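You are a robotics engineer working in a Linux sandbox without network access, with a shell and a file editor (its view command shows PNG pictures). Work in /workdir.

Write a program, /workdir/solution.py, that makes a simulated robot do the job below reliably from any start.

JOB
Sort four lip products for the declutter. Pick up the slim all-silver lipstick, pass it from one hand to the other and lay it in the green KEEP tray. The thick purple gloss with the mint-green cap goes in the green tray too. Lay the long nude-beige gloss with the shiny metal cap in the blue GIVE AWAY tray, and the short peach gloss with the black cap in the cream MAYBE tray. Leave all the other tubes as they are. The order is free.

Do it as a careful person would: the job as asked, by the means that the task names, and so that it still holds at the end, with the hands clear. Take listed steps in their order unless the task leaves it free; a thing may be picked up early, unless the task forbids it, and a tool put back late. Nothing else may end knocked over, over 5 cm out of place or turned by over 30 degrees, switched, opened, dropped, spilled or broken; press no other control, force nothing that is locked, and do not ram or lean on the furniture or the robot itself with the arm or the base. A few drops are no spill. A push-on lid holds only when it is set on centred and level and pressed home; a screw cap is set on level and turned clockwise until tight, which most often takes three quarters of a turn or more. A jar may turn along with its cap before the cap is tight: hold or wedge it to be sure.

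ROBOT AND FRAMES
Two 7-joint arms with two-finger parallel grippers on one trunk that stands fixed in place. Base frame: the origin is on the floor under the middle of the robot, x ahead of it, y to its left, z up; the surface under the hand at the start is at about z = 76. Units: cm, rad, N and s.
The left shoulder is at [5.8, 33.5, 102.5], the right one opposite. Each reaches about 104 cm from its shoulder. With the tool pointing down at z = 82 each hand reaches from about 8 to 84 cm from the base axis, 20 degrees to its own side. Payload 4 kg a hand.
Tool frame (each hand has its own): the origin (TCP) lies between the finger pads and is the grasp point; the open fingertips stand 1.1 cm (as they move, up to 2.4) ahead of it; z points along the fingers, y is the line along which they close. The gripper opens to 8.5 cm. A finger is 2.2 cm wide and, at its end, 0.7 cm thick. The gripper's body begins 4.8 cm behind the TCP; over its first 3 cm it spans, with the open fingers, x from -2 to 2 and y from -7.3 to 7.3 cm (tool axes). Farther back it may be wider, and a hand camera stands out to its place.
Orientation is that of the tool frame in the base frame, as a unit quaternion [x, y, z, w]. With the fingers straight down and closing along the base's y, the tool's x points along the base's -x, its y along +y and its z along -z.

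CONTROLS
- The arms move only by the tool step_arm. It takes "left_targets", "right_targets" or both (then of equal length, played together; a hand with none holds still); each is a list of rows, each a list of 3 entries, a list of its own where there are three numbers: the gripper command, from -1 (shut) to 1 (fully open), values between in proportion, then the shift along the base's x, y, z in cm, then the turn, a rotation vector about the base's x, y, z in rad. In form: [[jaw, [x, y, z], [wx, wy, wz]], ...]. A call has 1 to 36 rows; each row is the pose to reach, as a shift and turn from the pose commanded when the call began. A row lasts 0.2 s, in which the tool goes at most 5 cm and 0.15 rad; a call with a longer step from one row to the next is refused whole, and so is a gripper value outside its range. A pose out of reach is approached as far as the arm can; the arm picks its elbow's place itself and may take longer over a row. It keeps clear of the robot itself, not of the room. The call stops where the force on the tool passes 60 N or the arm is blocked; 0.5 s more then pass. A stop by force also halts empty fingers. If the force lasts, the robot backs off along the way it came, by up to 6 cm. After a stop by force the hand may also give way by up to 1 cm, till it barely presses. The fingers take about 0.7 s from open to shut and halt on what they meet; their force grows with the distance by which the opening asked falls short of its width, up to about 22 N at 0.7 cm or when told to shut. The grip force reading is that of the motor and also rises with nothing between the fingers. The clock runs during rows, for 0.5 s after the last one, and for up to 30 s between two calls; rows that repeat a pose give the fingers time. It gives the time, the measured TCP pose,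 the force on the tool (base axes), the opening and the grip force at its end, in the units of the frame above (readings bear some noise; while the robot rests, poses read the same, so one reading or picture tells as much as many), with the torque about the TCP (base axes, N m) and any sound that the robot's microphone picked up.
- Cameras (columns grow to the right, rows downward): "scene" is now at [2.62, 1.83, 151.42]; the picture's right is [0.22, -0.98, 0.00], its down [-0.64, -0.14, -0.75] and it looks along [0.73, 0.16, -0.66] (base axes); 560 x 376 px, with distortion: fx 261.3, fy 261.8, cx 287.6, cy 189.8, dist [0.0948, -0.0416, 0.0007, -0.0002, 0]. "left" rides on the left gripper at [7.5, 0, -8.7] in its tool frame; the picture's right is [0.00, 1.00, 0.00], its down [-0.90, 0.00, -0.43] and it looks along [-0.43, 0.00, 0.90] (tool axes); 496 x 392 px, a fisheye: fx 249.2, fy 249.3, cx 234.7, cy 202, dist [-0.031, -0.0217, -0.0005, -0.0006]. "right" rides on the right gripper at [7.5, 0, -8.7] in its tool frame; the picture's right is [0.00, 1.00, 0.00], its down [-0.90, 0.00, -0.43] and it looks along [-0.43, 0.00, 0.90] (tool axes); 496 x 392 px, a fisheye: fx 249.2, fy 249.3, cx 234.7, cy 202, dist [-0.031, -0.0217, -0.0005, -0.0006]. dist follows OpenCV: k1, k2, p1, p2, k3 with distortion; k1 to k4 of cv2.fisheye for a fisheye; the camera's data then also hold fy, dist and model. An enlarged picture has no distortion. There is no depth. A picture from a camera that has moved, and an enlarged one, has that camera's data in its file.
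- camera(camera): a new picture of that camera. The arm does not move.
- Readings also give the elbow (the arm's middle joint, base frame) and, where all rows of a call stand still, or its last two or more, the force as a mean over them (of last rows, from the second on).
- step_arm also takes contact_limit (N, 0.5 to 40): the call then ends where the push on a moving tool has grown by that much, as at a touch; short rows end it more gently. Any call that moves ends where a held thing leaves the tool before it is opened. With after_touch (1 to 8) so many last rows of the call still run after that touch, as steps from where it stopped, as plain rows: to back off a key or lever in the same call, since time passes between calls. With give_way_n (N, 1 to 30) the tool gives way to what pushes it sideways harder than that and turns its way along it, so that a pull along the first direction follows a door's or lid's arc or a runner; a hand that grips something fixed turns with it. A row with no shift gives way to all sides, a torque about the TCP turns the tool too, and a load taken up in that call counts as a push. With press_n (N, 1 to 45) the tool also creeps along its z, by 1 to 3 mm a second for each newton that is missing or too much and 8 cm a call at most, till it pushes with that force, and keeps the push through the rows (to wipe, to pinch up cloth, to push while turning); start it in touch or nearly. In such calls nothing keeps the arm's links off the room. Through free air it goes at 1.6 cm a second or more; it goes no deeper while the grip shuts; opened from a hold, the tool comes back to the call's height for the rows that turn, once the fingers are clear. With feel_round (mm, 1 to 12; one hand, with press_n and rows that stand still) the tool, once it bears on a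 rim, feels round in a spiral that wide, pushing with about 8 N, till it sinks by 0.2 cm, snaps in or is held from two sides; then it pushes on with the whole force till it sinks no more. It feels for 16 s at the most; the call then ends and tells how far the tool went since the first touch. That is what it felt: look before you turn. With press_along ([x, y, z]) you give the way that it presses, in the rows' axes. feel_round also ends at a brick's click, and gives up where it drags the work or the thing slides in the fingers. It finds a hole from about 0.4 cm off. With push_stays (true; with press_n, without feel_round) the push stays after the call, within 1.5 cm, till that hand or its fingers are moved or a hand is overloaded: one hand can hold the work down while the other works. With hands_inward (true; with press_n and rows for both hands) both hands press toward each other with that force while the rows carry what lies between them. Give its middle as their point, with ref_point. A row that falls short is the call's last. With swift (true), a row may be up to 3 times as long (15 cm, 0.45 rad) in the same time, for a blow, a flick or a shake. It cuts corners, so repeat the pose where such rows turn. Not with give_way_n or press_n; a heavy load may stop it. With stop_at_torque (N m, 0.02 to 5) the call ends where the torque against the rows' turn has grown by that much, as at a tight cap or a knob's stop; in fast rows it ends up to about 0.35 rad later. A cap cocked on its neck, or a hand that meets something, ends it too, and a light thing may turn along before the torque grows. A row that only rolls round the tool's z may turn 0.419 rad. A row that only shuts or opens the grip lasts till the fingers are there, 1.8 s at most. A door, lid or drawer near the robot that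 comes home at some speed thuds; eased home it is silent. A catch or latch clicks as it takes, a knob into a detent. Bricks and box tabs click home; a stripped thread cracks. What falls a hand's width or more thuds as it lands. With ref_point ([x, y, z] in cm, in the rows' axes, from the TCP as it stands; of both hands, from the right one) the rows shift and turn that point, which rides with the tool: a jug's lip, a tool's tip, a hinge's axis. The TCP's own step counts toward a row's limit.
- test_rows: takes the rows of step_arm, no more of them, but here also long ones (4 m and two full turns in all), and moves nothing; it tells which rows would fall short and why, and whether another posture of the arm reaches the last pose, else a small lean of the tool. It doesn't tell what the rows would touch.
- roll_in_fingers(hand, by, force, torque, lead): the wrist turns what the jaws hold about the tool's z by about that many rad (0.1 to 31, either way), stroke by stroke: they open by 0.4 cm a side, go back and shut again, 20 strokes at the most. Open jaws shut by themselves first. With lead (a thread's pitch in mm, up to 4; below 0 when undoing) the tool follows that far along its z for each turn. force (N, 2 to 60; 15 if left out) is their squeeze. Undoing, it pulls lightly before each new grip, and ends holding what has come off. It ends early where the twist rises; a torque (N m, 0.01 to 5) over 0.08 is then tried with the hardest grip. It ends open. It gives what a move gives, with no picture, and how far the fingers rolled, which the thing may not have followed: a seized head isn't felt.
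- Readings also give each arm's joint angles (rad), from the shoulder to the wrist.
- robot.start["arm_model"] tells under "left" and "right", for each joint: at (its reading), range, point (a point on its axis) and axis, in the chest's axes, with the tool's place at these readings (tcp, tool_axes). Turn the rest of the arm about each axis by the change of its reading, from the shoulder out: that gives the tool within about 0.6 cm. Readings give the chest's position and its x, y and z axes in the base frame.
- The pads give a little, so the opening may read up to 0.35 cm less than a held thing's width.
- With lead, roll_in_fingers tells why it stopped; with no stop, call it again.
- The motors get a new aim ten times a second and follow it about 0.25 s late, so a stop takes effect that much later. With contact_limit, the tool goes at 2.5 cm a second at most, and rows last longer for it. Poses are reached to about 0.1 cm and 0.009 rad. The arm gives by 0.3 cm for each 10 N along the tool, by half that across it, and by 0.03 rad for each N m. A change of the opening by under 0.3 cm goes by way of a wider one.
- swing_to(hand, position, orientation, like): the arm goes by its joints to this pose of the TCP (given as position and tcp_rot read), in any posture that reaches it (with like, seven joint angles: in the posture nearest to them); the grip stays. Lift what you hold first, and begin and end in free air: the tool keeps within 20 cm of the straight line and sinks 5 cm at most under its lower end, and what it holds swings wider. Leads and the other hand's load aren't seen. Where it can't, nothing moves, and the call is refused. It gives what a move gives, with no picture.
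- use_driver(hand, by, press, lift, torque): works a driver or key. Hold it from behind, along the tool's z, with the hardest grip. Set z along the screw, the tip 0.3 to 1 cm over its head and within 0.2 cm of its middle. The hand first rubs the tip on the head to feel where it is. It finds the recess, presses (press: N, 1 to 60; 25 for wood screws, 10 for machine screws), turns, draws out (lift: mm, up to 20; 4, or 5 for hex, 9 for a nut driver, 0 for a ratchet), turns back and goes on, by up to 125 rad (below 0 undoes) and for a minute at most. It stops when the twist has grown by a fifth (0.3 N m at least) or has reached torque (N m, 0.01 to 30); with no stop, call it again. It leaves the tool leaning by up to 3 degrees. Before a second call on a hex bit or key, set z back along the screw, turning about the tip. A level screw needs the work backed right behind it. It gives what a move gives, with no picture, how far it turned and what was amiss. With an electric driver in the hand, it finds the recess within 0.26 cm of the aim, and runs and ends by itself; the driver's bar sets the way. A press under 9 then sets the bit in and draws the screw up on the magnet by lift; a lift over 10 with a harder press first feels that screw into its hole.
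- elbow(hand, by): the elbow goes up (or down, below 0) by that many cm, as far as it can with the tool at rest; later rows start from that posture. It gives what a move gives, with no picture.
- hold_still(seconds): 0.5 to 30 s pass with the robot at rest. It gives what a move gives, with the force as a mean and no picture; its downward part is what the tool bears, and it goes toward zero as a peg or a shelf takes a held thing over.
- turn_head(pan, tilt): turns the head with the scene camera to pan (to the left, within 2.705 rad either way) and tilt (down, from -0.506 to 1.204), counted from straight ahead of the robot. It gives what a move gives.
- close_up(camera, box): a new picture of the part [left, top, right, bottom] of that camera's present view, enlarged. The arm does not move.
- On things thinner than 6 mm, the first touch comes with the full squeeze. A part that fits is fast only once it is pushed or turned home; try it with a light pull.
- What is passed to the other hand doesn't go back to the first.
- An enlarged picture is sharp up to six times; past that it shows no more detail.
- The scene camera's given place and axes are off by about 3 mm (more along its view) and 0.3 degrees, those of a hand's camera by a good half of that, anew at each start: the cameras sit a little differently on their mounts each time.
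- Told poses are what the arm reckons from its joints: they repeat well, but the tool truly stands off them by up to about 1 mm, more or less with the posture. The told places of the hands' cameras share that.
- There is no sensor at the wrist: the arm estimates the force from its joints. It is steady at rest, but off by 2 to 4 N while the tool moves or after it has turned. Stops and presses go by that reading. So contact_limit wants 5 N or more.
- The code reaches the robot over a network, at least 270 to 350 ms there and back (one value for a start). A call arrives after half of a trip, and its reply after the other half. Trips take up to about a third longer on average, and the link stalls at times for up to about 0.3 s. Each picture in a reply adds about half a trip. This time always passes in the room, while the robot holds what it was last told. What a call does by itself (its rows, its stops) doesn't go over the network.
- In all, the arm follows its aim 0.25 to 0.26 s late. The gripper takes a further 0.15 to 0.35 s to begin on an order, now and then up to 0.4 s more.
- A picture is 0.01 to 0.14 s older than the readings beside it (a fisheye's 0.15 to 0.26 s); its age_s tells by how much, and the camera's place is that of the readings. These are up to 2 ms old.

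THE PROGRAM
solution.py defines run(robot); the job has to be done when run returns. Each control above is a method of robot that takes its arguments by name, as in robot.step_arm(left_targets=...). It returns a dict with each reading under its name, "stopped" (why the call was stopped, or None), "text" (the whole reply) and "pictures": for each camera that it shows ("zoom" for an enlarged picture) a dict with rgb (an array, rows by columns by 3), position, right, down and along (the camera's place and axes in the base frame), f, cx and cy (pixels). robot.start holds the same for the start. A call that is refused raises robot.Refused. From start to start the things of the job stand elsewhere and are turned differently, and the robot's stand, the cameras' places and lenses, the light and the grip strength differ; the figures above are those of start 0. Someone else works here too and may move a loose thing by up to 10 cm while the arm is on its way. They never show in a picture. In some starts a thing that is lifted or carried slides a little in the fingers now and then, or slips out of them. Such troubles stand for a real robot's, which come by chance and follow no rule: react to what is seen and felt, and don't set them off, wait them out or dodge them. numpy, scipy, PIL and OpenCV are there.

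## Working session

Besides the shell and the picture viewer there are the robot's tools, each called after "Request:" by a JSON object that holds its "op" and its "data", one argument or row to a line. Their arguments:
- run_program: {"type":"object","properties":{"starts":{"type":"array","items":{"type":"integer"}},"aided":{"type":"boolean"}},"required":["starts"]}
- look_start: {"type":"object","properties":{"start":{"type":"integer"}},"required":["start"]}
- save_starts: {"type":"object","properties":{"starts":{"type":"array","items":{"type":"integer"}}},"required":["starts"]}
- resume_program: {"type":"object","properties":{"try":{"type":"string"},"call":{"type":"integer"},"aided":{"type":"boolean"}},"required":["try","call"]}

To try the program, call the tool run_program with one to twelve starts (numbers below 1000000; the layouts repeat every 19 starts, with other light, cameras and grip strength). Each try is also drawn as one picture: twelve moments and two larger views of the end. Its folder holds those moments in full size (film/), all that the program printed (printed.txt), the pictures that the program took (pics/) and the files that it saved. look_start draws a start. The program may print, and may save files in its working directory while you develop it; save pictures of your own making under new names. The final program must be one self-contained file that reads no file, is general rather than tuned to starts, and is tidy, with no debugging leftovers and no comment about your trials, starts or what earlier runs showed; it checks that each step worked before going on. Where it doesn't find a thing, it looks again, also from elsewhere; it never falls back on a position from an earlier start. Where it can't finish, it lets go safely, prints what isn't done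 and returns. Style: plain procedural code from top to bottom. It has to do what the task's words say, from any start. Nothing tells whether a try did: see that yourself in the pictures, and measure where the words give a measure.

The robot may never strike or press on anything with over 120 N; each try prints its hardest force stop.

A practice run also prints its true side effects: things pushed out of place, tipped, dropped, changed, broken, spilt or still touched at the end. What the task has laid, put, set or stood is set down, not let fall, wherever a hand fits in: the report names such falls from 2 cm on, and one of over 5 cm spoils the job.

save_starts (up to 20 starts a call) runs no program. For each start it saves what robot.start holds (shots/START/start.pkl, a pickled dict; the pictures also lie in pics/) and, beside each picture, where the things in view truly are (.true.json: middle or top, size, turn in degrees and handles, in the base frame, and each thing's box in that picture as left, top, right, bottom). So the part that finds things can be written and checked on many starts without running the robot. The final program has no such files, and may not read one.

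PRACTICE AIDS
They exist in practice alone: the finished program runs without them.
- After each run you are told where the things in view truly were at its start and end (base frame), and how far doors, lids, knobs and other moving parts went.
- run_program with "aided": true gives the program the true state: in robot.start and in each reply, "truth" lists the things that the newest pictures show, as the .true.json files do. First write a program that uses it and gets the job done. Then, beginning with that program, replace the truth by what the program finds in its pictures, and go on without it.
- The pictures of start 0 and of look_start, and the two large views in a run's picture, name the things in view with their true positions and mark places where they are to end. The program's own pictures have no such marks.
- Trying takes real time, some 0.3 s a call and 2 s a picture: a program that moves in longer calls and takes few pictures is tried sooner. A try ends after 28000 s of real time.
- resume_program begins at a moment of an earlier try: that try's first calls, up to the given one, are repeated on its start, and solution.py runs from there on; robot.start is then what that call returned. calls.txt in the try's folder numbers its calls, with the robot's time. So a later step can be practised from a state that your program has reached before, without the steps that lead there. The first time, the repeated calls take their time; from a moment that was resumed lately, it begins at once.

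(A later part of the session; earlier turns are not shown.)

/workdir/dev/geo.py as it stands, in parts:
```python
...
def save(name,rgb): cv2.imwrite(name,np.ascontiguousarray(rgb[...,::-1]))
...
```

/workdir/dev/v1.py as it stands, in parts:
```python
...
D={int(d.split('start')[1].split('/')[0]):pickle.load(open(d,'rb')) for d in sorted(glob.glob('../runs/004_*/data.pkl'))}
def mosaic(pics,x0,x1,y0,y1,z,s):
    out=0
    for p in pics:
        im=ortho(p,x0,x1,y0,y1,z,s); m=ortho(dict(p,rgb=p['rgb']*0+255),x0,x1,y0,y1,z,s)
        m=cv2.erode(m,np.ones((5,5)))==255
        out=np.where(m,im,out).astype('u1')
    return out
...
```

View /workdir/v/a.png

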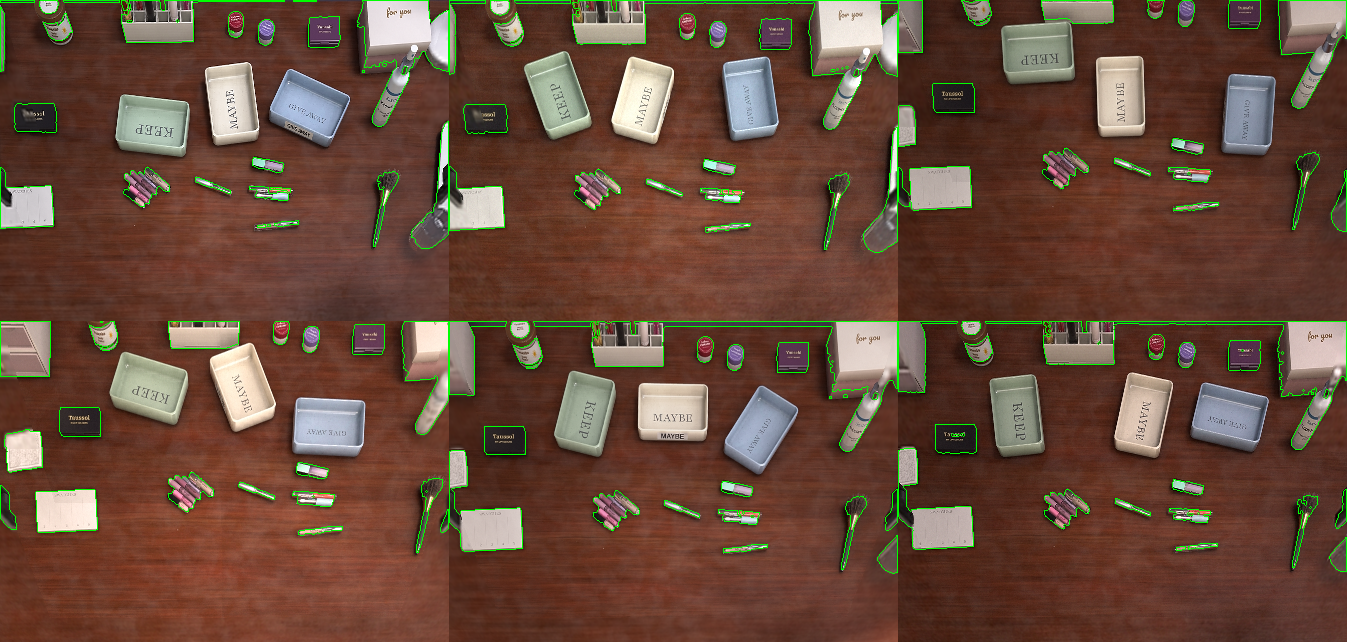

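View /workdir/v/b.png

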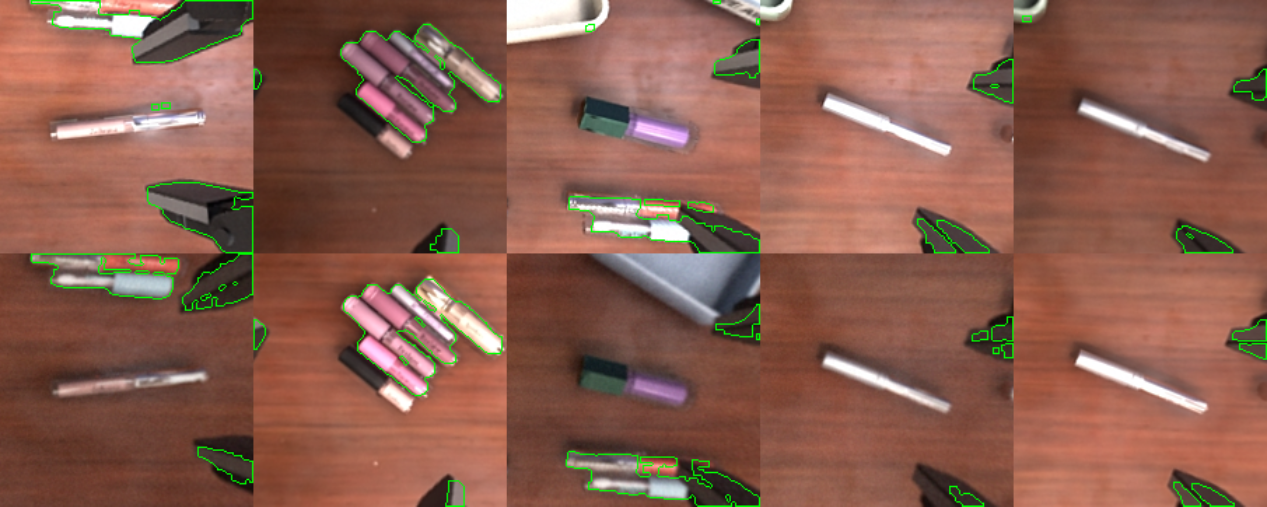

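```bash
cd /workdir; ls; ls dev src runs; cat src/p1.py
```

```text
dev
pics
runs
shots
solution.py
src
start0
v
dev:
geo.py
grip.py
t1.py
t2.py
t3.py
v1.py
v2.py
v3.py

runs:
002_start0
003_start0
004_start0
004_start1
004_start10
004_start11
004_start13
004_start14
004_start17
004_start21
004_start22
004_start24
004_start25
004_start4

src:
p1.py
"""Sort four lip products into the KEEP, GIVE AWAY and MAYBE trays.

Lengths are in cm and angles in rad, in the base frame unless said otherwise.
A tool pose is the array [x, y, z, heading, pitch, roll]. With all three angles
at zero the fingers point down and the hand camera is on the far side; pitch
swings the fingertips out along the heading, and roll swings them to its left.
A tube or tray that was found is a dict with its middle "at" and its "angle",
which for a tube points toward the cap.
"""
import itertools

import cv2
import numpy as np
from scipy.optimize import minimize
from scipy.spatial.transform import Rotation

TABLE = 76.0
UP = np.array([0.0, 0.0, 1.0])
SIDE = {"left": 1, "right": -1}
OTHER = {"left": "right", "right": "left"}

# Each part of a tube is (colour, from, to, half width), measured from its middle.
TUBES = {
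    "nude gloss": {"tray": "blue", "length": 11.0, "radius": 0.7,
                   "parts": [("skin", -5.0, 0.2, 0.5), ("metal", 0.9, 5.5, 0.55)]},
    "peach gloss": {"tray": "cream", "length": 6.1, "radius": 0.7,
                    "parts": [("skin", -2.9, -0.6, 0.6), ("black", -0.5, 3.15, 0.72)]},
    "purple gloss": {"tray": "green", "length": 7.9, "radius": 1.12,
                     "parts": [("purple", -3.4, 0.7, 0.85), ("mint", 0.9, 3.95, 1.05)]},
    "silver lipstick": {"tray": "green", "length": 9.6, "radius": 0.62,
                        "parts": [("metal", -4.8, 0.0, 0.5), ("satin", 0.0, 4.8, 0.58)]},
}
LOOKALIKES = [
    {"length": 7.6, "radius": 0.95,
     "parts": [("skin", -3.4, 0.8, 0.7), ("metal", 1.1, 3.8, 0.8)]},
    {"length": 8.7, "radius": 0.7,
     "parts": [("metal", -3.8, -0.4, 0.3), ("sky", 0.4, 4.35, 0.65)]},
]
TO_PASS = "silver lipstick"
LEAST_MATCH = 0.42

TRAYS = ("green", "cream", "blue")
TRAY_OUTER = np.array([8.5, 5.75])
TRAY_INNER = np.array([7.8, 5.0])
TRAY_FLOOR = 0.4
TRAY_HEIGHT = 2.8

# Ranges of log lightness, log red/green and log blue/green, in a picture
# balanced so that the table's wood has the tone WOOD.
WOOD = np.array([0.0, 0.47, -0.2], np.float32)
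COLOURS = {
    "wood": ((-2.0, 0.55), (0.33, 1.0), (-0.6, -0.04)),
    "skin": ((0.45, 1.6), (0.10, 0.29), (-0.09, 0.04)),
    "black": ((-3.0, -0.42), (-0.12, 0.24), (-0.12, 0.2)),
    "purple": ((-0.1, 1.4), (0.08, 0.45), (0.14, 0.6)),
    "mint": ((-1.3, 1.6), (-1.0, -0.2), (-0.35, 0.25)),
    "metal": ((-0.2, 1.8), (-0.04, 0.16), (-0.07, 0.22)),
    "satin": ((0.3, 1.8), (-0.03, 0.14), (-0.04, 0.13)),
    "sky": ((0.5, 1.8), (-0.25, -0.02), (-0.03, 0.14)),
    "green": ((0.4, 1.5), (-0.2, -0.04), (-0.2, -0.02)),
    "cream": ((0.7, 1.8), (-0.02, 0.12), (-0.14, 0.0)),
    "blue": ((0.4, 1.5), (-0.25, -0.04), (0.07, 0.3)),
    "pale": ((0.25, 2.0), (-0.25, 0.16), (-0.2, 0.3)),
}
COLOUR_FADE = (0.25, 0.08, 0.07)


# ---------------------------------------------------------------- geometry

def wrap(angle):
    return (angle + np.pi) % (2 * np.pi) - np.pi


def direction(angle):
    return np.array([np.cos(angle), np.sin(angle), 0.0])


def tool_axes(angles):
    """The tool's x, y and z axes, as columns, for (heading, pitch, roll)."""
    heading, pitch, roll = angles
    return Rotation.from_euler("ZXY", [heading, roll, -pitch]).as_matrix() * [1, -1, -1]


def to_local(thing, points):
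    """Where points lie along and across a tube or tray."""
    axes = np.stack([direction(thing["angle"]), direction(thing["angle"] + np.pi / 2)], axis=1)
    return (points - thing["at"]) @ axes


def outside(thing, half_size, corner, points):
    """Level distance from a rounded rectangle about a thing; negative inside it."""
    over = np.abs(to_local(thing, points)) - half_size + corner
    along, across = over[..., 0], over[..., 1]
    return (np.hypot(np.maximum(along, 0), np.maximum(across, 0))
            + np.minimum(np.maximum(along, across), 0) - corner)


def tip_reach(opening):
    """How far the fingertips stand ahead of the TCP."""
    return np.sqrt(5.715 ** 2 - (opening / 2 - 0.55) ** 2) - 3.27


def hand_boxes(opening):
    """The corners of boxes, in the tool frame, that cover the gripper; pads first."""
    gap, tip = opening / 2, tip_reach(opening)
    finger = [((-1.1, 1.1), (gap, gap + 0.7), (tip - 3.8, tip)),
              ((-0.7, 0.7), (gap, gap + 1.35), (tip - 2.2, tip - 0.6)),
              ((-1.4, 1.4), (gap + 0.2, gap + 1.6), (tip - 5.2, tip - 3.8)),
              ((-1.4, 1.4), (gap + 0.2, gap + 3.3), (tip - 6.5, tip - 4.4)),
              ((-2.0, 2.0), (0.0, gap + 1.6), (-8.5, -4.2)),
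              ((-1.0, 1.0), (3.0, 6.3 + gap / 4), (-9.0, tip - 7.0))]
    boxes = [(x, (sign * y[0], sign * y[1]), z) for x, y, z in finger for sign in (1, -1)]
    boxes += [((-5.3, -3.0), (-1.6, 1.6), (-12.2, -8.5)),
              ((-3.5, 3.5), (-3.5, 3.5), (-18.0, -10.3)),
              ((6.5, 9.8), (-1.5, 1.5), (-11.7, -8.3))]
    return np.array([list(itertools.product(*box)) for box in boxes])


# ---------------------------------------------------------------- pictures

def project(picture, points):
    """Column and row of base-frame points; far outside for what is out of view."""
    offset = points - np.asarray(picture["position"])
    x, y, z = (offset @ np.asarray(picture[axis]) for axis in ("right", "down", "along"))
    across = np.hypot(x, y) + 1e-9
    angle = np.arctan2(across, z)
    if picture.get("model") == "fisheye":
        radius = angle * np.polyval([*picture["dist"][3::-1], 1], angle ** 2)
    else:
        radius = np.tan(np.minimum(angle, 1.2))
        if picture.get("dist") is not None:
            radius = radius * np.polyval([*picture["dist"][1::-1], 1], radius ** 2)
    column = picture["cx"] + picture["f"] * radius * x / across
    row = picture["cy"] + picture.get("fy", picture["f"]) * radius * y / across
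    return np.where(angle < 0.98, column, -1e4), row


def tones(rgb):
    """Log lightness and two log colour ratios, balanced on the wood in view."""
    red, green, blue = np.moveaxis(np.log(np.asarray(rgb, np.float32) + 8), 2, 0)
    tone = np.dstack([(red + green + blue) / 3, red - green, blue - green])
    tone = cv2.GaussianBlur(tone, (0, 0), 0.7)
    wood = tone[(tone[..., 1] > 0.27) & (tone[..., 2] < 0.05)]
    reference = np.median(wood, axis=0) if len(wood) > 500 else WOOD + np.float32([4.3, 0, 0])
    return tone - reference + WOOD


def likeness(tone, colour):
    """From 0 to 1, how well each pixel fits a colour; 0 where nothing was seen."""
    miss = 0.0
    for channel, (low, high) in enumerate(COLOURS[colour]):
        value = tone[..., channel]
        miss = miss + (np.maximum(np.maximum(low - value, value - high), 0)
                       / COLOUR_FADE[channel]) ** 2
    return np.nan_to_num(np.clip(1 - np.sqrt(miss), 0, 1))


def plane_grid(middle, half_size, step, axes=np.eye(3)):
    """Points of a plane, with rows along the first axis and columns along the second."""
    first, second = (np.arange(-half, half + step / 2, step) for half in half_size)
    return middle + first[:, None, None] * axes[0] + second[None, :, None] * axes[1]


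def flatten(pictures, grid):
    """The tones seen at the grid's points; later pictures win, NaN is unseen."""
    flat = np.full(grid.shape, np.nan, np.float32)
    for picture in pictures:
        column, row = project(picture, grid)
        seen = cv2.remap(picture["tone"], column.astype(np.float32), row.astype(np.float32),
                         cv2.INTER_LINEAR, borderValue=(np.nan,) * 3)
        flat = np.where(np.isnan(seen), flat, seen)
    return flat


# ---------------------------------------------------------------- finding things

def patch(reach, step, angle, start, end, half_width):
    """A soft-edged, turned rectangle on a square kernel."""
    count = int(reach / step) + 1
    first, second = np.mgrid[-count:count + 1, -count:count + 1].astype(np.float32) * step
    along = first * float(np.cos(angle)) + second * float(np.sin(angle))
    across = second * float(np.cos(angle)) - first * float(np.sin(angle))
    depth = np.minimum(np.minimum(along - start, end - along), half_width - np.abs(across))
    return np.clip(depth / step + 0.5, 0, 1)


def match_shape(shape, flat, step, angles):
    """Per cell, the best score and its angle: each part has its colour, its surround has not."""
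    end = shape["length"] / 2
    reach = np.hypot(end + 1, shape["radius"] + 1)
    maps = [likeness(flat, part[0]) for part in shape["parts"]]
    best = np.zeros(flat.shape[:2])
    best_angle = np.zeros(flat.shape[:2])
    for angle in angles:
        whole = patch(reach, step, angle, -end - 0.1, end + 0.1, shape["radius"] + 0.1)
        score = 1.0
        for seen, (_, start, stop, half) in zip(maps, shape["parts"]):
            inner = patch(reach, step, angle, start, stop, half)
            ring = patch(reach, step, angle, start - 1, stop + 1, half + 1) * (1 - whole)
            kernel = inner / inner.sum() - ring / ring.sum()
            fit = cv2.filter2D(seen, -1, kernel, borderType=cv2.BORDER_CONSTANT)
            score = score * np.maximum(fit, 0)
        best_angle[score > best] = angle
        best = np.maximum(best, score)
    return best ** (1 / len(maps)), best_angle


def peak(scores):
    return np.unravel_index(scores.argmax(), scores.shape)


def fit_tube(shape, pictures, at, angle):
    """The exact place of a tube that lies about at the given place and angle."""
    axes = [direction(angle), direction(angle + np.pi / 2)]
    grid = plane_grid(at, (9, 3.5), 0.08, axes)
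    scores, turns = match_shape(shape, flatten(pictures, grid), 0.08, np.radians(range(-6, 7)))
    near = outside({"at": at, "angle": angle}, (2.2, 0.6), 0, grid) < 0
    cell = peak(scores * near)
    return {"at": grid[cell], "angle": angle + turns[cell], "score": scores[cell] * near[cell]}


def is_really(tube, pictures):
    """Whether a match is slim, is whole and fits no other kind of tube better."""
    shape = TUBES[tube["name"]]
    axes = [direction(tube["angle"]), direction(tube["angle"] + np.pi / 2)]
    grid = plane_grid(tube["at"], (6, 4.5), 0.1, axes)
    flat = flatten(pictures, grid)
    along, across = np.moveaxis(to_local(tube, grid), 2, 0)
    for colour, start, stop, half in shape["parts"]:
        seen = likeness(flat, colour)
        for low, high in ((start, (start + stop) / 2), ((start + stop) / 2, stop)):
            stretch = (along > low) & (along < high)
            beside = [stretch & (sign * across > shape["radius"] + 0.2) for sign in (1, -1)]
            within = seen[stretch & (np.abs(across) < half)].mean()
            if within - max(seen[flank].mean() for flank in beside) < 0.22:
                return False
    rivals = [other for other in [*TUBES.values(), *LOOKALIKES] if other is not shape]
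    return all(fit_tube(rival, pictures, tube["at"], tube["angle"] + flip)["score"] < tube["score"]
               for rival in rivals for flip in (0, np.pi))


def floor_under(trays, point):
    """Height of the table, or of a tray's floor, under a point."""
    in_tray = any(outside(tray, TRAY_INNER, 1.0, point) < 0.3 for tray in trays.values())
    return TABLE + TRAY_FLOOR * in_tray


def find_tube(name, pictures, trays, middle, half_size):
    """The named tube, if it lies in the level area about middle; else None."""
    shape = TUBES[name]
    grid = plane_grid(np.append(middle[:2], TABLE + shape["radius"]), np.add(half_size, 5), 0.25)
    scores, angles = match_shape(shape, flatten(pictures, grid), 0.25, np.radians(range(0, 360, 6)))
    for _ in range(12):
        cell = peak(scores)
        if scores[cell] < 0.85 * LEAST_MATCH:
            break
        at = np.append(grid[cell][:2], floor_under(trays, grid[cell]) + shape["radius"])
        tube = dict(fit_tube(shape, pictures, at, angles[cell]), name=name)
        if tube["score"] > LEAST_MATCH and is_really(tube, pictures):
            return tube
        scores[outside({"at": at, "angle": angles[cell]}, (5, 1.2), 0, grid) < 0] = 0
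    return None


def outside_outline(tray, eye, points):
    """Distance of level points from the outline that a tray has, seen from eye."""
    distances = []
    for level in (0.2, TRAY_HEIGHT / 2, TRAY_HEIGHT - 0.2):
        behind = eye + (points - eye) * (TABLE + level - eye[2]) / (points[..., 2:] - eye[2])
        taper = 0.12 * (TRAY_HEIGHT - level)
        distances.append(outside(tray, TRAY_OUTER - taper, 1.5, behind))
    return np.min(distances, axis=0)


def fit_tray(guess, pictures):
    """The exact place of a tray near a guess, or None if no tray's outline is there."""
    eye = np.asarray(pictures[0]["position"])
    grid = plane_grid(guess["at"] + 1.4 * UP, (15, 15), 0.25)
    flat = flatten(pictures, grid)
    pale, wood = likeness(flat, "pale"), likeness(flat, "wood")

    def shifted(change):
        return {"at": guess["at"] + [change[0], change[1], 0],
                "angle": guess["angle"] + change[2] / 8}

    def misfit(change):
        covered = np.clip(0.5 - outside_outline(shifted(change), eye, grid) / 0.6, 0, 1)
        return np.sum(covered * (wood - pale))

    simplex = np.vstack([np.zeros(3), np.eye(3)])
    change = minimize(misfit, simplex[0], method="Nelder-Mead",
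                      options={"initial_simplex": simplex, "xatol": 0.03, "fatol": 0.5}).x
    distance = outside_outline(shifted(change), eye, grid)
    within, around = distance < -0.4, (distance > 0.4) & (distance < 1.2)
    if (np.abs(change).max() > 4 or wood[within].mean() > 0.08
            or pale[within].mean() < 0.3 or pale[around].mean() > 0.3):
        return None
    return shifted(change)


def find_tray(colour, pictures, middle, half_size):
    """The tray of that colour, if it stands in the area about middle; else None."""
    grid = plane_grid(np.append(middle[:2], TABLE + TRAY_HEIGHT / 2), np.add(half_size, 10), 0.5)
    length, width = TRAY_OUTER + 0.7
    shape = {"length": 2 * length, "radius": width, "parts": [(colour, -length, length, width)]}
    scores, angles = match_shape(shape, flatten(pictures, grid), 0.5, np.radians(range(0, 180, 10)))
    for _ in range(4):
        cell = peak(scores)
        if scores[cell] < LEAST_MATCH:
            break
        tray = fit_tray({"at": np.append(grid[cell][:2], TABLE), "angle": angles[cell]}, pictures)
        if tray:
            return tray
        scores[np.linalg.norm(grid - grid[cell], axis=2) < 8] = 0
    return None


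def clutter_map(pictures, trays, middle, half_size, step, without=None):
    """Signed distance to whatever is not wood, a tray or the tube given as without."""
    eye = np.asarray(pictures[0]["position"])
    grid = plane_grid(np.append(middle[:2], TABLE + 0.7), half_size, step)
    flat = flatten(pictures, grid)
    reddish = flat[..., 1] + flat[..., 2] > 0.45
    taken = ((likeness(flat, "wood") < 0.3) | reddish) & ~np.isnan(flat[..., 0])
    for tray in trays.values():
        taken &= outside_outline(tray, eye, grid) > 0.6
    if without:
        shape = TUBES[without["name"]]
        level = eye + (grid - eye) * (without["at"][2] - eye[2]) / (grid[0, 0, 2] - eye[2])
        size = (shape["length"] / 2 + shape["radius"] * 0.6, shape["radius"] * 1.15)
        taken &= outside(without, size, 0, level) > 0
    speck = np.ones((2 * round(0.2 / step) + 1,) * 2, np.uint8)
    taken = cv2.morphologyEx(taken.astype(np.uint8), cv2.MORPH_OPEN, speck)
    distance = (cv2.distanceTransform(1 - taken, cv2.DIST_L2, cv2.DIST_MASK_PRECISE)
                - cv2.distanceTransform(taken, cv2.DIST_L2, cv2.DIST_MASK_PRECISE))
    return {"distance": np.minimum(distance * step, 20), "corner": grid[0, 0], "step": step,
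            "eye": eye}


def clutter_distance(clutter, points):
    """Level distance of points from the clutter; large beyond the map."""
    cell = np.rint((points[..., :2] - clutter["corner"][:2]) / clutter["step"]).astype(int)
    held_in = np.clip(cell, 0, np.subtract(clutter["distance"].shape, 1))
    distance = clutter["distance"][held_in[..., 0], held_in[..., 1]]
    return np.where((cell == held_in).all(axis=-1), distance, 20.0)
```

```bash
cd /workdir; cat dev/geo.py dev/v1.py dev/v2.py dev/t3.py; cat solution.py
```

```text
import numpy as np, cv2, pickle, json
def project(pic, P):
    P=np.asarray(P,float); d=P-np.asarray(pic['position'])
    x=d@np.asarray(pic['right']); y=d@np.asarray(pic['down']); z=d@np.asarray(pic['along'])
    k=pic.get('dist'); model=pic.get('model')
    if model=='fisheye':
        r=np.hypot(x,y)+1e-9; t=np.arctan2(r,z); t2=t*t
        td=t*(1+t2*(k[0]+t2*(k[1]+t2*(k[2]+t2*k[3]))))
        a=x/r*td; b=y/r*td; ok=t<1.3
    else:
        zz=np.maximum(z,1e-6); a=x/zz; b=y/zz; r2=a*a+b*b; ok=(z>0)&(r2<2.2)
        if k is not None and model=='radial':
            g=1+r2*(k[0]+r2*(k[1]+r2*k[4]))
            a,b=a*g+2*k[2]*a*b+k[3]*(r2+2*a*a), b*g+k[2]*(r2+2*b*b)+2*k[3]*a*b
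    u=pic['f']*a+pic['cx']; v=pic.get('fy',pic['f'])*b+pic['cy']
    return np.where(ok,u,-1e4),np.where(ok,v,-1e4)
def ortho(pic,x0,x1,y0,y1,z,s):
    xs=np.arange(x1,x0,-1/s); ys=np.arange(y1,y0,-1/s)
    Y,X=np.meshgrid(ys,xs); u,v=project(pic,np.dstack([X,Y,np.full_like(X,z)]))
    return cv2.remap(pic['rgb'],u.astype('f4'),v.astype('f4'),cv2.INTER_CUBIC)
def load(n): return pickle.load(open(f'/workdir/shots/{n}/start.pkl','rb'))
def truth(n):
    T={}
    for c in ('scene','left','right'):
        for t in json.load(open(f'/workdir/shots/{n}/pics/000_{c}.true.json'))['things']: T[t['name']]=t
    return T
def save(name,rgb): cv2.imwrite(name,np.ascontiguousarray(rgb[...,::-1]))
def loadpic(p):
    d=json.load(open(p[:-4]+'.json')); d['rgb']=cv2.imread(p)[...,::-1].copy()
    for k in ('position','right','down','along'): d[k]=np.array(d[k])
    return d
from geo import *
import glob
D={int(d.split('start')[1].split('/')[0]):pickle.load(open(d,'rb')) for d in sorted(glob.glob('../runs/004_*/data.pkl'))}
def mosaic(pics,x0,x1,y0,y1,z,s):
    out=0
    for p in pics:
        im=ortho(p,x0,x1,y0,y1,z,s); m=ortho(dict(p,rgb=p['rgb']*0+255),x0,x1,y0,y1,z,s)
        m=cv2.erode(m,np.ones((5,5)))==255
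        out=np.where(m,im,out).astype('u1')
    return out
if __name__=='__main__':
    print([t for t in D[0][-1][2].values() if 'tray' in t['name']])
    ims=[mosaic([d[1] for d in D[n] if d[0] in('scene','survey')],38,108,-48,48,76.7,6) for n in (0,4,13,14,17,21)]
    save('../v/a.png',np.vstack([np.hstack(ims[:3]),np.hstack(ims[3:])]))
from v1 import *
OFF={'nude lip gloss':1.58,'orchid shimmer lip gloss':1.13,'slim cherry lipstick':2.45,'peach mini lip gloss':1.35}
def pose(T,name):
    t=T[name]; a=np.radians(t['yaw']+90); return np.array(t['centre'])+OFF[name]*np.array([np.cos(a),np.sin(a),0]),a
def strip(p,c,a,s=20,L=7,W=2.2):
    A,B=np.meshgrid(np.arange(-L,L,1/s),np.arange(-W,W,1/s)); ax=np.array([np.cos(a),np.sin(a),0]); n=np.array([np.sin(a),-np.cos(a),0])
    u,v=project(p,c+A[...,None]*ax+B[...,None]*n); return cv2.remap(p['rgb'],u.astype('f4'),v.astype('f4'),cv2.INTER_CUBIC)
if __name__=='__main__':
    rows=[]
    for n in D:
        if n==21: continue
        rows.append(np.hstack([strip(p,*pose(T,tag[:-5])) for tag,p,T,r in D[n] if tag.endswith('zoom')]))
    save('../v/a.png',np.vstack(rows))
    rows=[]
    for n in (0,10,13):
        rows.append(np.hstack([p['rgb'][::-1,::-1] for tag,p,T,r in D[n] if tag.endswith('tray')]))
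    save('../v/b.png',cv2.resize(np.vstack(rows),None,fx=.7,fy=.7,interpolation=cv2.INTER_AREA))
import sys,time; sys.path.insert(0,'../src')
from v2 import D,pose,save,mosaic
from p1 import *
np.set_printoptions(precision=2,suppress=True,linewidth=200)
NAME={'nude gloss':'nude lip gloss','purple gloss':'orchid shimmer lip gloss','silver lipstick':'slim cherry lipstick','peach gloss':'peach mini lip gloss'}
TR={'green':'keep tray','cream':'maybe tray','blue':'give away tray'}
ims=[];ims2=[]
def err(f,t): return None if f is None else np.r_[(f['at']-t['top'])[:2],np.degrees(wrap(2*(f['angle']-np.radians(t['yaw'])))/2)]
def show(pics,cl):
    h,w=cl['distance'].shape; c=cl['corner']; st=cl['step']
    im=mosaic(pics,c[0]-st/2,c[0]+(h-1)*st,c[1]-st/2,c[1]+(w-1)*st,76.7,1/st); m=(cl['distance']<=0)[::-1,::-1].astype('u1')
    cv2.drawContours(im,cv2.findContours(m,cv2.RETR_LIST,1)[0],-1,(0,255,0),1); return im
for n in D:
    if n==21: continue
    for d in D[n]: d[1]['tone']=tones(d[1]['rgb'])
    pics=[d[1] for d in D[n] if d[0] in('scene','survey')]; T=D[n][4][2]; mid=np.array([70,0,76.])
    trays={c:find_tray(c,pics,mid,(36,50)) for c in TR}
    grid=plane_grid(mid+[0,0,1.4],(46,60),.5); sc=[]
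    for c in TR:
        s,_=match_shape({"length":18.4,"radius":6.45,"parts":[(c,-9.2,9.2,6.45)]},flatten(pics,grid),.5,np.radians(range(0,180,10))); far=np.linalg.norm(grid-T[TR[c]]['top'],axis=2)>9
        sc+=[s[~far].max(),s[far].max()]
    print(n,*[err(trays[c],T[TR[c]]) for c in TR],np.array(sc),'| hand',*[err(fit_tray(trays[c],[d[1] for d in D[n] if d[0]==TR[c]]),T[TR[c]]) for c in TR])
    ims.append(show(pics,clutter_map(pics,trays,mid,(40,56),.25)))
    for name in TUBES:
        c,a=pose(T,NAME[name]); f=find_tube(name,pics,trays,mid,(36,50))
        if f is None or np.linalg.norm(f['at']-c)>1.5: print('  BAD',name,f)
        # hide it: nothing else may be taken for it
        hid=[]
        for p in pics:
            t=p['tone'].copy(); u,v=project(p,c+np.outer([-1,1],direction(a))*TUBES[name]['length']/2)
            if abs(u).max()<3000: cv2.line(t,(int(u[0]),int(v[0])),(int(u[1]),int(v[1])),WOOD.tolist(),int(p['f']/30))
            hid.append(dict(p,tone=t))
        f=find_tube(name,hid,trays,mid,(36,50))
        if f: print('  FALSE',f)
        for tag,p,T,r in D[n]:
            if tag in(NAME[name]+' high',NAME[name]+' low'):
                f=find_tube(name,[p],trays,c,(11,11))
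                if f is None or np.linalg.norm(f['at']-c)>.7: print('  BAD',tag,f)
                elif n in(0,14) and 'high' in tag: ims2.append(show([p],clutter_map([p],trays,c,(9,9),.1,f)))
save('../v/a.png',np.vstack([np.hstack(ims[:3]),np.hstack(ims[4:7])]))
save('../v/b.png',cv2.resize(np.vstack([np.hstack(ims2[:5]),np.hstack(ims2[5:10])]),None,fx=1.4,fy=1.4))
import numpy as np, pickle
from scipy.spatial.transform import Rotation as Rot
def tool(h,p=0,r=0):
    return Rot.from_euler('z',h,degrees=True)*Rot.from_euler('x',r,degrees=True)*Rot.from_euler('y',-p,degrees=True)*Rot.from_euler('x',180,degrees=True)
def project(pic, P):
    P=np.asarray(P,float); d=P-np.asarray(pic['position'])
    x=d@np.asarray(pic['right']); y=d@np.asarray(pic['down']); z=d@np.asarray(pic['along'])
    k=pic.get('dist'); model=pic.get('model')
    if model=='fisheye':
        r=np.hypot(x,y)+1e-9; t=np.arctan2(r,z); t2=t*t
        td=t*(1+t2*(k[0]+t2*(k[1]+t2*(k[2]+t2*k[3]))))
        a=x/r*td; b=y/r*td
    else:
        a=x/z; b=y/z; r2=a*a+b*b
        if k is not None:
            g=1+r2*(k[0]+r2*(k[1]+r2*k[4])); a,b=a*g,b*g
    return pic['f']*a+pic['cx'],pic.get('fy',pic['f'])*b+pic['cy']
def run(robot):
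    S={'r':robot.start}; out=[]; T={}
    rng=np.random.default_rng(int(robot.start['pictures']['scene']['rgb'].sum()))
    def note(r):
        for t in r.get('truth',[]):
            if 'tray' in t['name'] and 'top' not in t: T[t['name']+' box']=t; continue
            k='centre' if 'centre' in t else 'top'
            if t['name'] in T and k in T[t['name']] and np.linalg.norm(np.subtract(t[k],T[t['name']][k]))>.3: print('MOVED',T[t['name']][k],t['name'],t[k],t['yaw'],S['r']['time'],S['r']['left_position'],S['r']['right_position'])
            T[t['name']]=t
    note(robot.start)
    def move(hand,pos,R,jaw=1,**k):
        r=S['r']; p0=np.array(r[hand+'_position']); R0=Rot.from_quat(r[hand+'_tcp_rot'])
        d=np.array(pos)-p0; w=(R*R0.inv()).as_rotvec()
        n=int(max(np.linalg.norm(d)/4,np.linalg.norm(w)/.14,3))+1
        rows=[[jaw,list(d*(i+1)/n),list(w*(i+1)/n)] for i in range(n)]; rows+=rows[-1:]
        S['r']=r=robot.step_arm(**{hand+'_targets':rows},**k); note(r)
        return r
    def keep(tag,r):
        note(r); p=list(r['pictures'].values())[0]
        out.append((tag,p,dict(T),{k:v for k,v in S['r'].items() if k not in('pictures','truth','text')})); return p
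    def zoom(tag,cam,raw,c,hx,hy):
        u,v=project(raw,[[c[0]+a*hx,c[1]+b*hy,76.7] for a in(-1,0,1) for b in (-1,0,1)]); H,W=raw['rgb'].shape[:2]
        keep(tag,robot.close_up(camera=cam,box=[int(max(0,u.min())),int(max(0,v.min())),int(min(W,u.max()+1)),int(min(H,v.max()+1))]))
    move('left',[50,38,100],tool(-90)); r=move('left',[42,42,100],tool(0))
    move('right',[50,-38,100],tool(90)); move('right',[42,-42,100],tool(0))
    r=robot.turn_head(pan=0,tilt=0.83)
    raw=keep('scene',robot.camera(camera='scene'))
    for c in ((56,22),(56,-22),(88,22),(88,-22)): zoom('survey','scene',raw,c,17,23)
    for hand,name,off,pitch in (('right','nude lip gloss',1.6,rng.choice([0,20,35])),('right','orchid shimmer lip gloss',1.1,0),('right','slim cherry lipstick',2.4,0),('right','give away tray',0,30),('left','slim cherry lipstick',2.4,0),('left','peach mini lip gloss',1.35,rng.choice([0,20])),('left','keep tray',0,40),('left','maybe tray',0,45)):
        t=T[name]; sg=1 if hand=='left' else -1
        if 'tray' in name:
            c=np.array(t['top']); h=np.degrees(np.arctan2(c[1]-sg*33.5,c[0]-6)); R=tool(h,pitch)
            move(hand,c-R.apply([0,0,5])+[0,0,6],R,-.67); keep(name,robot.camera(camera=hand))
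            if 'keep' not in name: move(hand,[42,sg*42,100],tool(0))
            continue
        a=t['yaw']+90; c=np.array(t['centre'])+off*np.array([np.cos(np.radians(a)),np.sin(np.radians(a)),0])
        h=a-90 if 'peach' in name else a
        h=(h+70)%180-70; R=tool(h,pitch); jaw=1 if 'peach' in name else 0.2
        move(hand,c-R.apply([0,0,1.8])+[0,0,9],R,jaw); raw=keep(name+' high',robot.camera(camera=hand))
        move(hand,c-R.apply([0,0,1.8])+[0,0,4],R,jaw); raw=keep(name+' low',robot.camera(camera=hand))
        zoom(name+' zoom',hand,raw,c,6.5,6.5)
    pickle.dump(out,open('data.pkl','wb'))
```

View /workdir/start0/pics/000_scene.png

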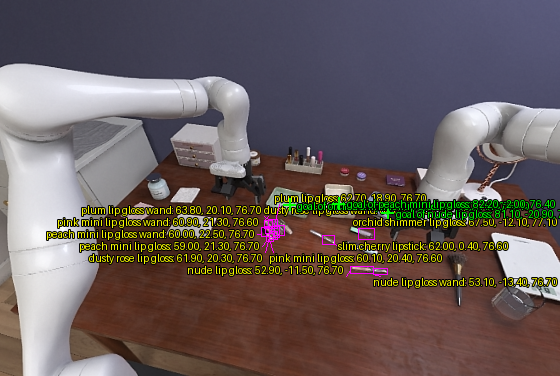

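```bash
cd /workdir/dev; cat > v4.py <<'EOF'
from v1 import *
ims=[mosaic([d[1] for d in D[n] if d[0] in('scene','survey')],38,108,-56,56,76.7,9) for n in (0,14)]
save('../v/a.png',np.vstack(ims))
rows=[]
for n in (0,14):
    rows.append(np.hstack([p['rgb'][::-1,::-1] for tag,p,T,r in D[n] if tag.endswith('high')][1:5]))
save('../v/b.png',np.vstack(rows))
for k,t in D[0][-1][2].items(): print(t)
EOF
python v4.py
```

```text
{'name': 'slim cherry lipstick', 'centre': [62.0, 0.4, 76.6], 'size': [1.2, 1.2, 4.7], 'yaw': -22.0, 'tilt': 90, 'foot_top_z': [76.0, 77.3]}
{'name': 'keep tray', 'top': [77.0, 17.4, 76.4], 'size': [15.6, 10.0], 'yaw': 83.0}
{'name': 'orchid shimmer lip gloss', 'centre': [67.5, -12.1, 77.1], 'size': [2.3, 2.2, 5.6], 'yaw': -14.0, 'tilt': 90, 'foot_top_z': [76.0, 78.2]}
{'name': 'nude lip gloss', 'centre': [52.9, -11.5, 76.7], 'size': [1.4, 1.4, 7.8], 'yaw': -174.0, 'tilt': 90, 'foot_top_z': [76.0, 77.4]}
{'name': 'give away tray', 'top': [81.1, -20.9, 76.4], 'size': [15.6, 10.0], 'yaw': -115.0}
{'name': 'peach mini lip gloss', 'centre': [59.0, 21.3, 76.7], 'size': [1.4, 1.4, 3.4], 'yaw': -39.0, 'tilt': 90, 'foot_top_z': [76.0, 77.4]}
{'name': 'maybe tray', 'top': [82.2, -2.0, 76.4], 'size': [15.6, 10.0], 'yaw': 7.0}
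{'name': 'peach mini lip gloss wand', 'centre': [60.0, 22.5, 76.7], 'size': [1.4, 1.4, 5.7], 'yaw': -39.0, 'tilt': 90, 'foot_top_z': [76.0, 77.4]}
{'name': 'nude lip gloss wand', 'centre': [53.1, -13.4, 76.7], 'size': [1.3, 1.3, 10.3], 'yaw': -174.0, 'tilt': 90, 'foot_top_z': [76.0, 77.3]}
{'name': 'pink mini lip gloss wand', 'centre': [60.9, 21.3, 76.6], 'size': [1.3, 1.3, 5.3], 'yaw': -39.0, 'tilt': 90, 'foot_top_z': [76.0, 77.3]}
{'name': 'pink mini lip gloss', 'centre': [60.1, 20.4, 76.6], 'size': [1.3, 1.3, 4.1], 'yaw': -39.0, 'tilt': 90, 'foot_top_z': [76.0, 77.3]}
{'name': 'dusty rose lip gloss wand', 'centre': [63.0, 21.6, 76.7], 'size': [1.3, 1.3, 7.6], 'yaw': -40.0, 'tilt': 90, 'foot_top_z': [76.0, 77.3]}
{'name': 'dusty rose lip gloss', 'centre': [61.9, 20.3, 76.7], 'size': [1.3, 1.3, 5.2], 'yaw': -40.0, 'tilt': 90, 'foot_top_z': [76.0, 77.3]}
{'name': 'plum lip gloss wand', 'centre': [63.8, 20.1, 76.7], 'size': [1.4, 1.4, 7.6], 'yaw': -40.0, 'tilt': 90, 'foot_top_z': [76.0, 77.4]}
{'name': 'plum lip gloss', 'centre': [62.7, 18.9, 76.7], 'size': [1.4, 1.4, 5.1], 'yaw': -40.0, 'tilt': 90, 'foot_top_z': [76.0, 77.4]}
{'name': 'slim lilac lip gloss wand', 'centre': [64.7, 19.2, 76.5], 'size': [1.0, 1.0, 5.2], 'yaw': -41.0, 'tilt': 90, 'foot_top_z': [76.0, 77.0]}
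{'name': 'clear lip gloss wand', 'centre': [60.3, -12.1, 76.7], 'size': [1.4, 1.4, 8.1], 'yaw': 176.0, 'tilt': 90, 'foot_top_z': [76.0, 77.4]}
{'name': 'coral lip gloss', 'centre': [61.7, -13.2, 76.7], 'size': [1.4, 1.4, 7.9], 'yaw': -4.0, 'tilt': 90, 'foot_top_z': [76.0, 77.4]}
{'name': 'clear lip gloss', 'centre': [60.4, -10.2, 76.7], 'size': [1.4, 1.4, 5.6], 'yaw': 176.0, 'tilt': 90, 'foot_top_z': [76.0, 77.4]}
{'name': 'coral lip gloss wand', 'centre': [61.9, -11.3, 76.7], 'size': [1.3, 1.3, 10.3], 'yaw': -4.0, 'tilt': 90, 'foot_top_z': [76.0, 77.3]}
{'name': 'swatch tile', 'centre': [58.0, 50.5, 76.3], 'size': [15.0, 10.0, 0.7], 'yaw': -87.0, 'tilt': 0, 'foot_top_z': [76.0, 76.7]}
{'name': 'makeup brush', 'centre': [56.0, -39.0, 77.6], 'size': [17.3, 3.1, 3.1], 'yaw': -10.0, 'tilt': 0, 'foot_top_z': [76.0, 79.1]}
{'name': 'orchid shimmer lip gloss wand', 'centre': [67.9, -10.7, 77.1], 'size': [2.3, 2.2, 7.2], 'yaw': -14.0, 'tilt': 90, 'foot_top_z': [76.0, 78.2]}
{'name': 'glass of water', 'centre': [50.0, -50.0, 80.6], 'size': [8.0, 7.8, 9.2], 'yaw': -90.0, 'tilt': 0, 'foot_top_z': [76.0, 85.2]}
{'name': 'alcohol spray bottle', 'centre': [80.0, -39.0, 81.9], 'size': [4.0, 4.0, 11.8], 'yaw': -90.0, 'tilt': 0, 'foot_top_z': [76.0, 87.8]}
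{'name': 'digital scale tare button', 'centre': [57.0, -66.4, 77.9], 'handles': [[57.0, -66.4, 78.1]], 'moves': 'slides', 'axis': [0.0, 0.0, -1.0], 'now': -0.0, 'shut_open': [0.0, 0.2]}
{'name': 'slim cherry lipstick cap', 'centre': [63.8, 4.9, 76.6], 'size': [1.2, 1.2, 4.8], 'yaw': -22.0, 'tilt': 90, 'foot_top_z': [76.0, 77.3]}
{'name': 'give away tray', 'centre': [81.1, -20.9, 77.4], 'size': [17.0, 11.5, 2.8], 'yaw': -115.0, 'tilt': 0, 'foot_top_z': [76.0, 78.8]}
{'name': 'maybe tray', 'centre': [82.2, -2.0, 77.4], 'size': [17.0, 11.5, 2.8], 'yaw': 7.0, 'tilt': 0, 'foot_top_z': [76.0, 78.8]}
{'name': 'pearl lip oil', 'centre': [63.6, 15.8, 76.9], 'size': [1.9, 1.9, 5.3], 'yaw': -40.0, 'tilt': 90, 'foot_top_z': [76.0, 77.9]}
{'name': 'pearl lip oil wand', 'centre': [64.4, 16.8, 76.9], 'size': [1.9, 1.9, 6.6], 'yaw': -40.0, 'tilt': 90, 'foot_top_z': [76.0, 77.9]}
{'name': 'slim lilac lip gloss', 'centre': [64.1, 18.6, 76.5], 'size': [1.0, 1.0, 4.5], 'yaw': -41.0, 'tilt': 90, 'foot_top_z': [76.0, 77.0]}
{'name': 'spray button', 'centre': [80.0, -39.0, 89.2], 'handles': [[80.0, -39.0, 89.9]], 'moves': 'slides', 'axis': [0.0, 0.0, -1.0], 'now': -0.0, 'shut_open': [0.0, 0.6]}
{'name': 'keep tray', 'centre': [77.0, 17.4, 77.4], 'size': [17.0, 11.5, 2.8], 'yaw': 83.0, 'tilt': 0, 'foot_top_z': [76.0, 78.8]}
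```

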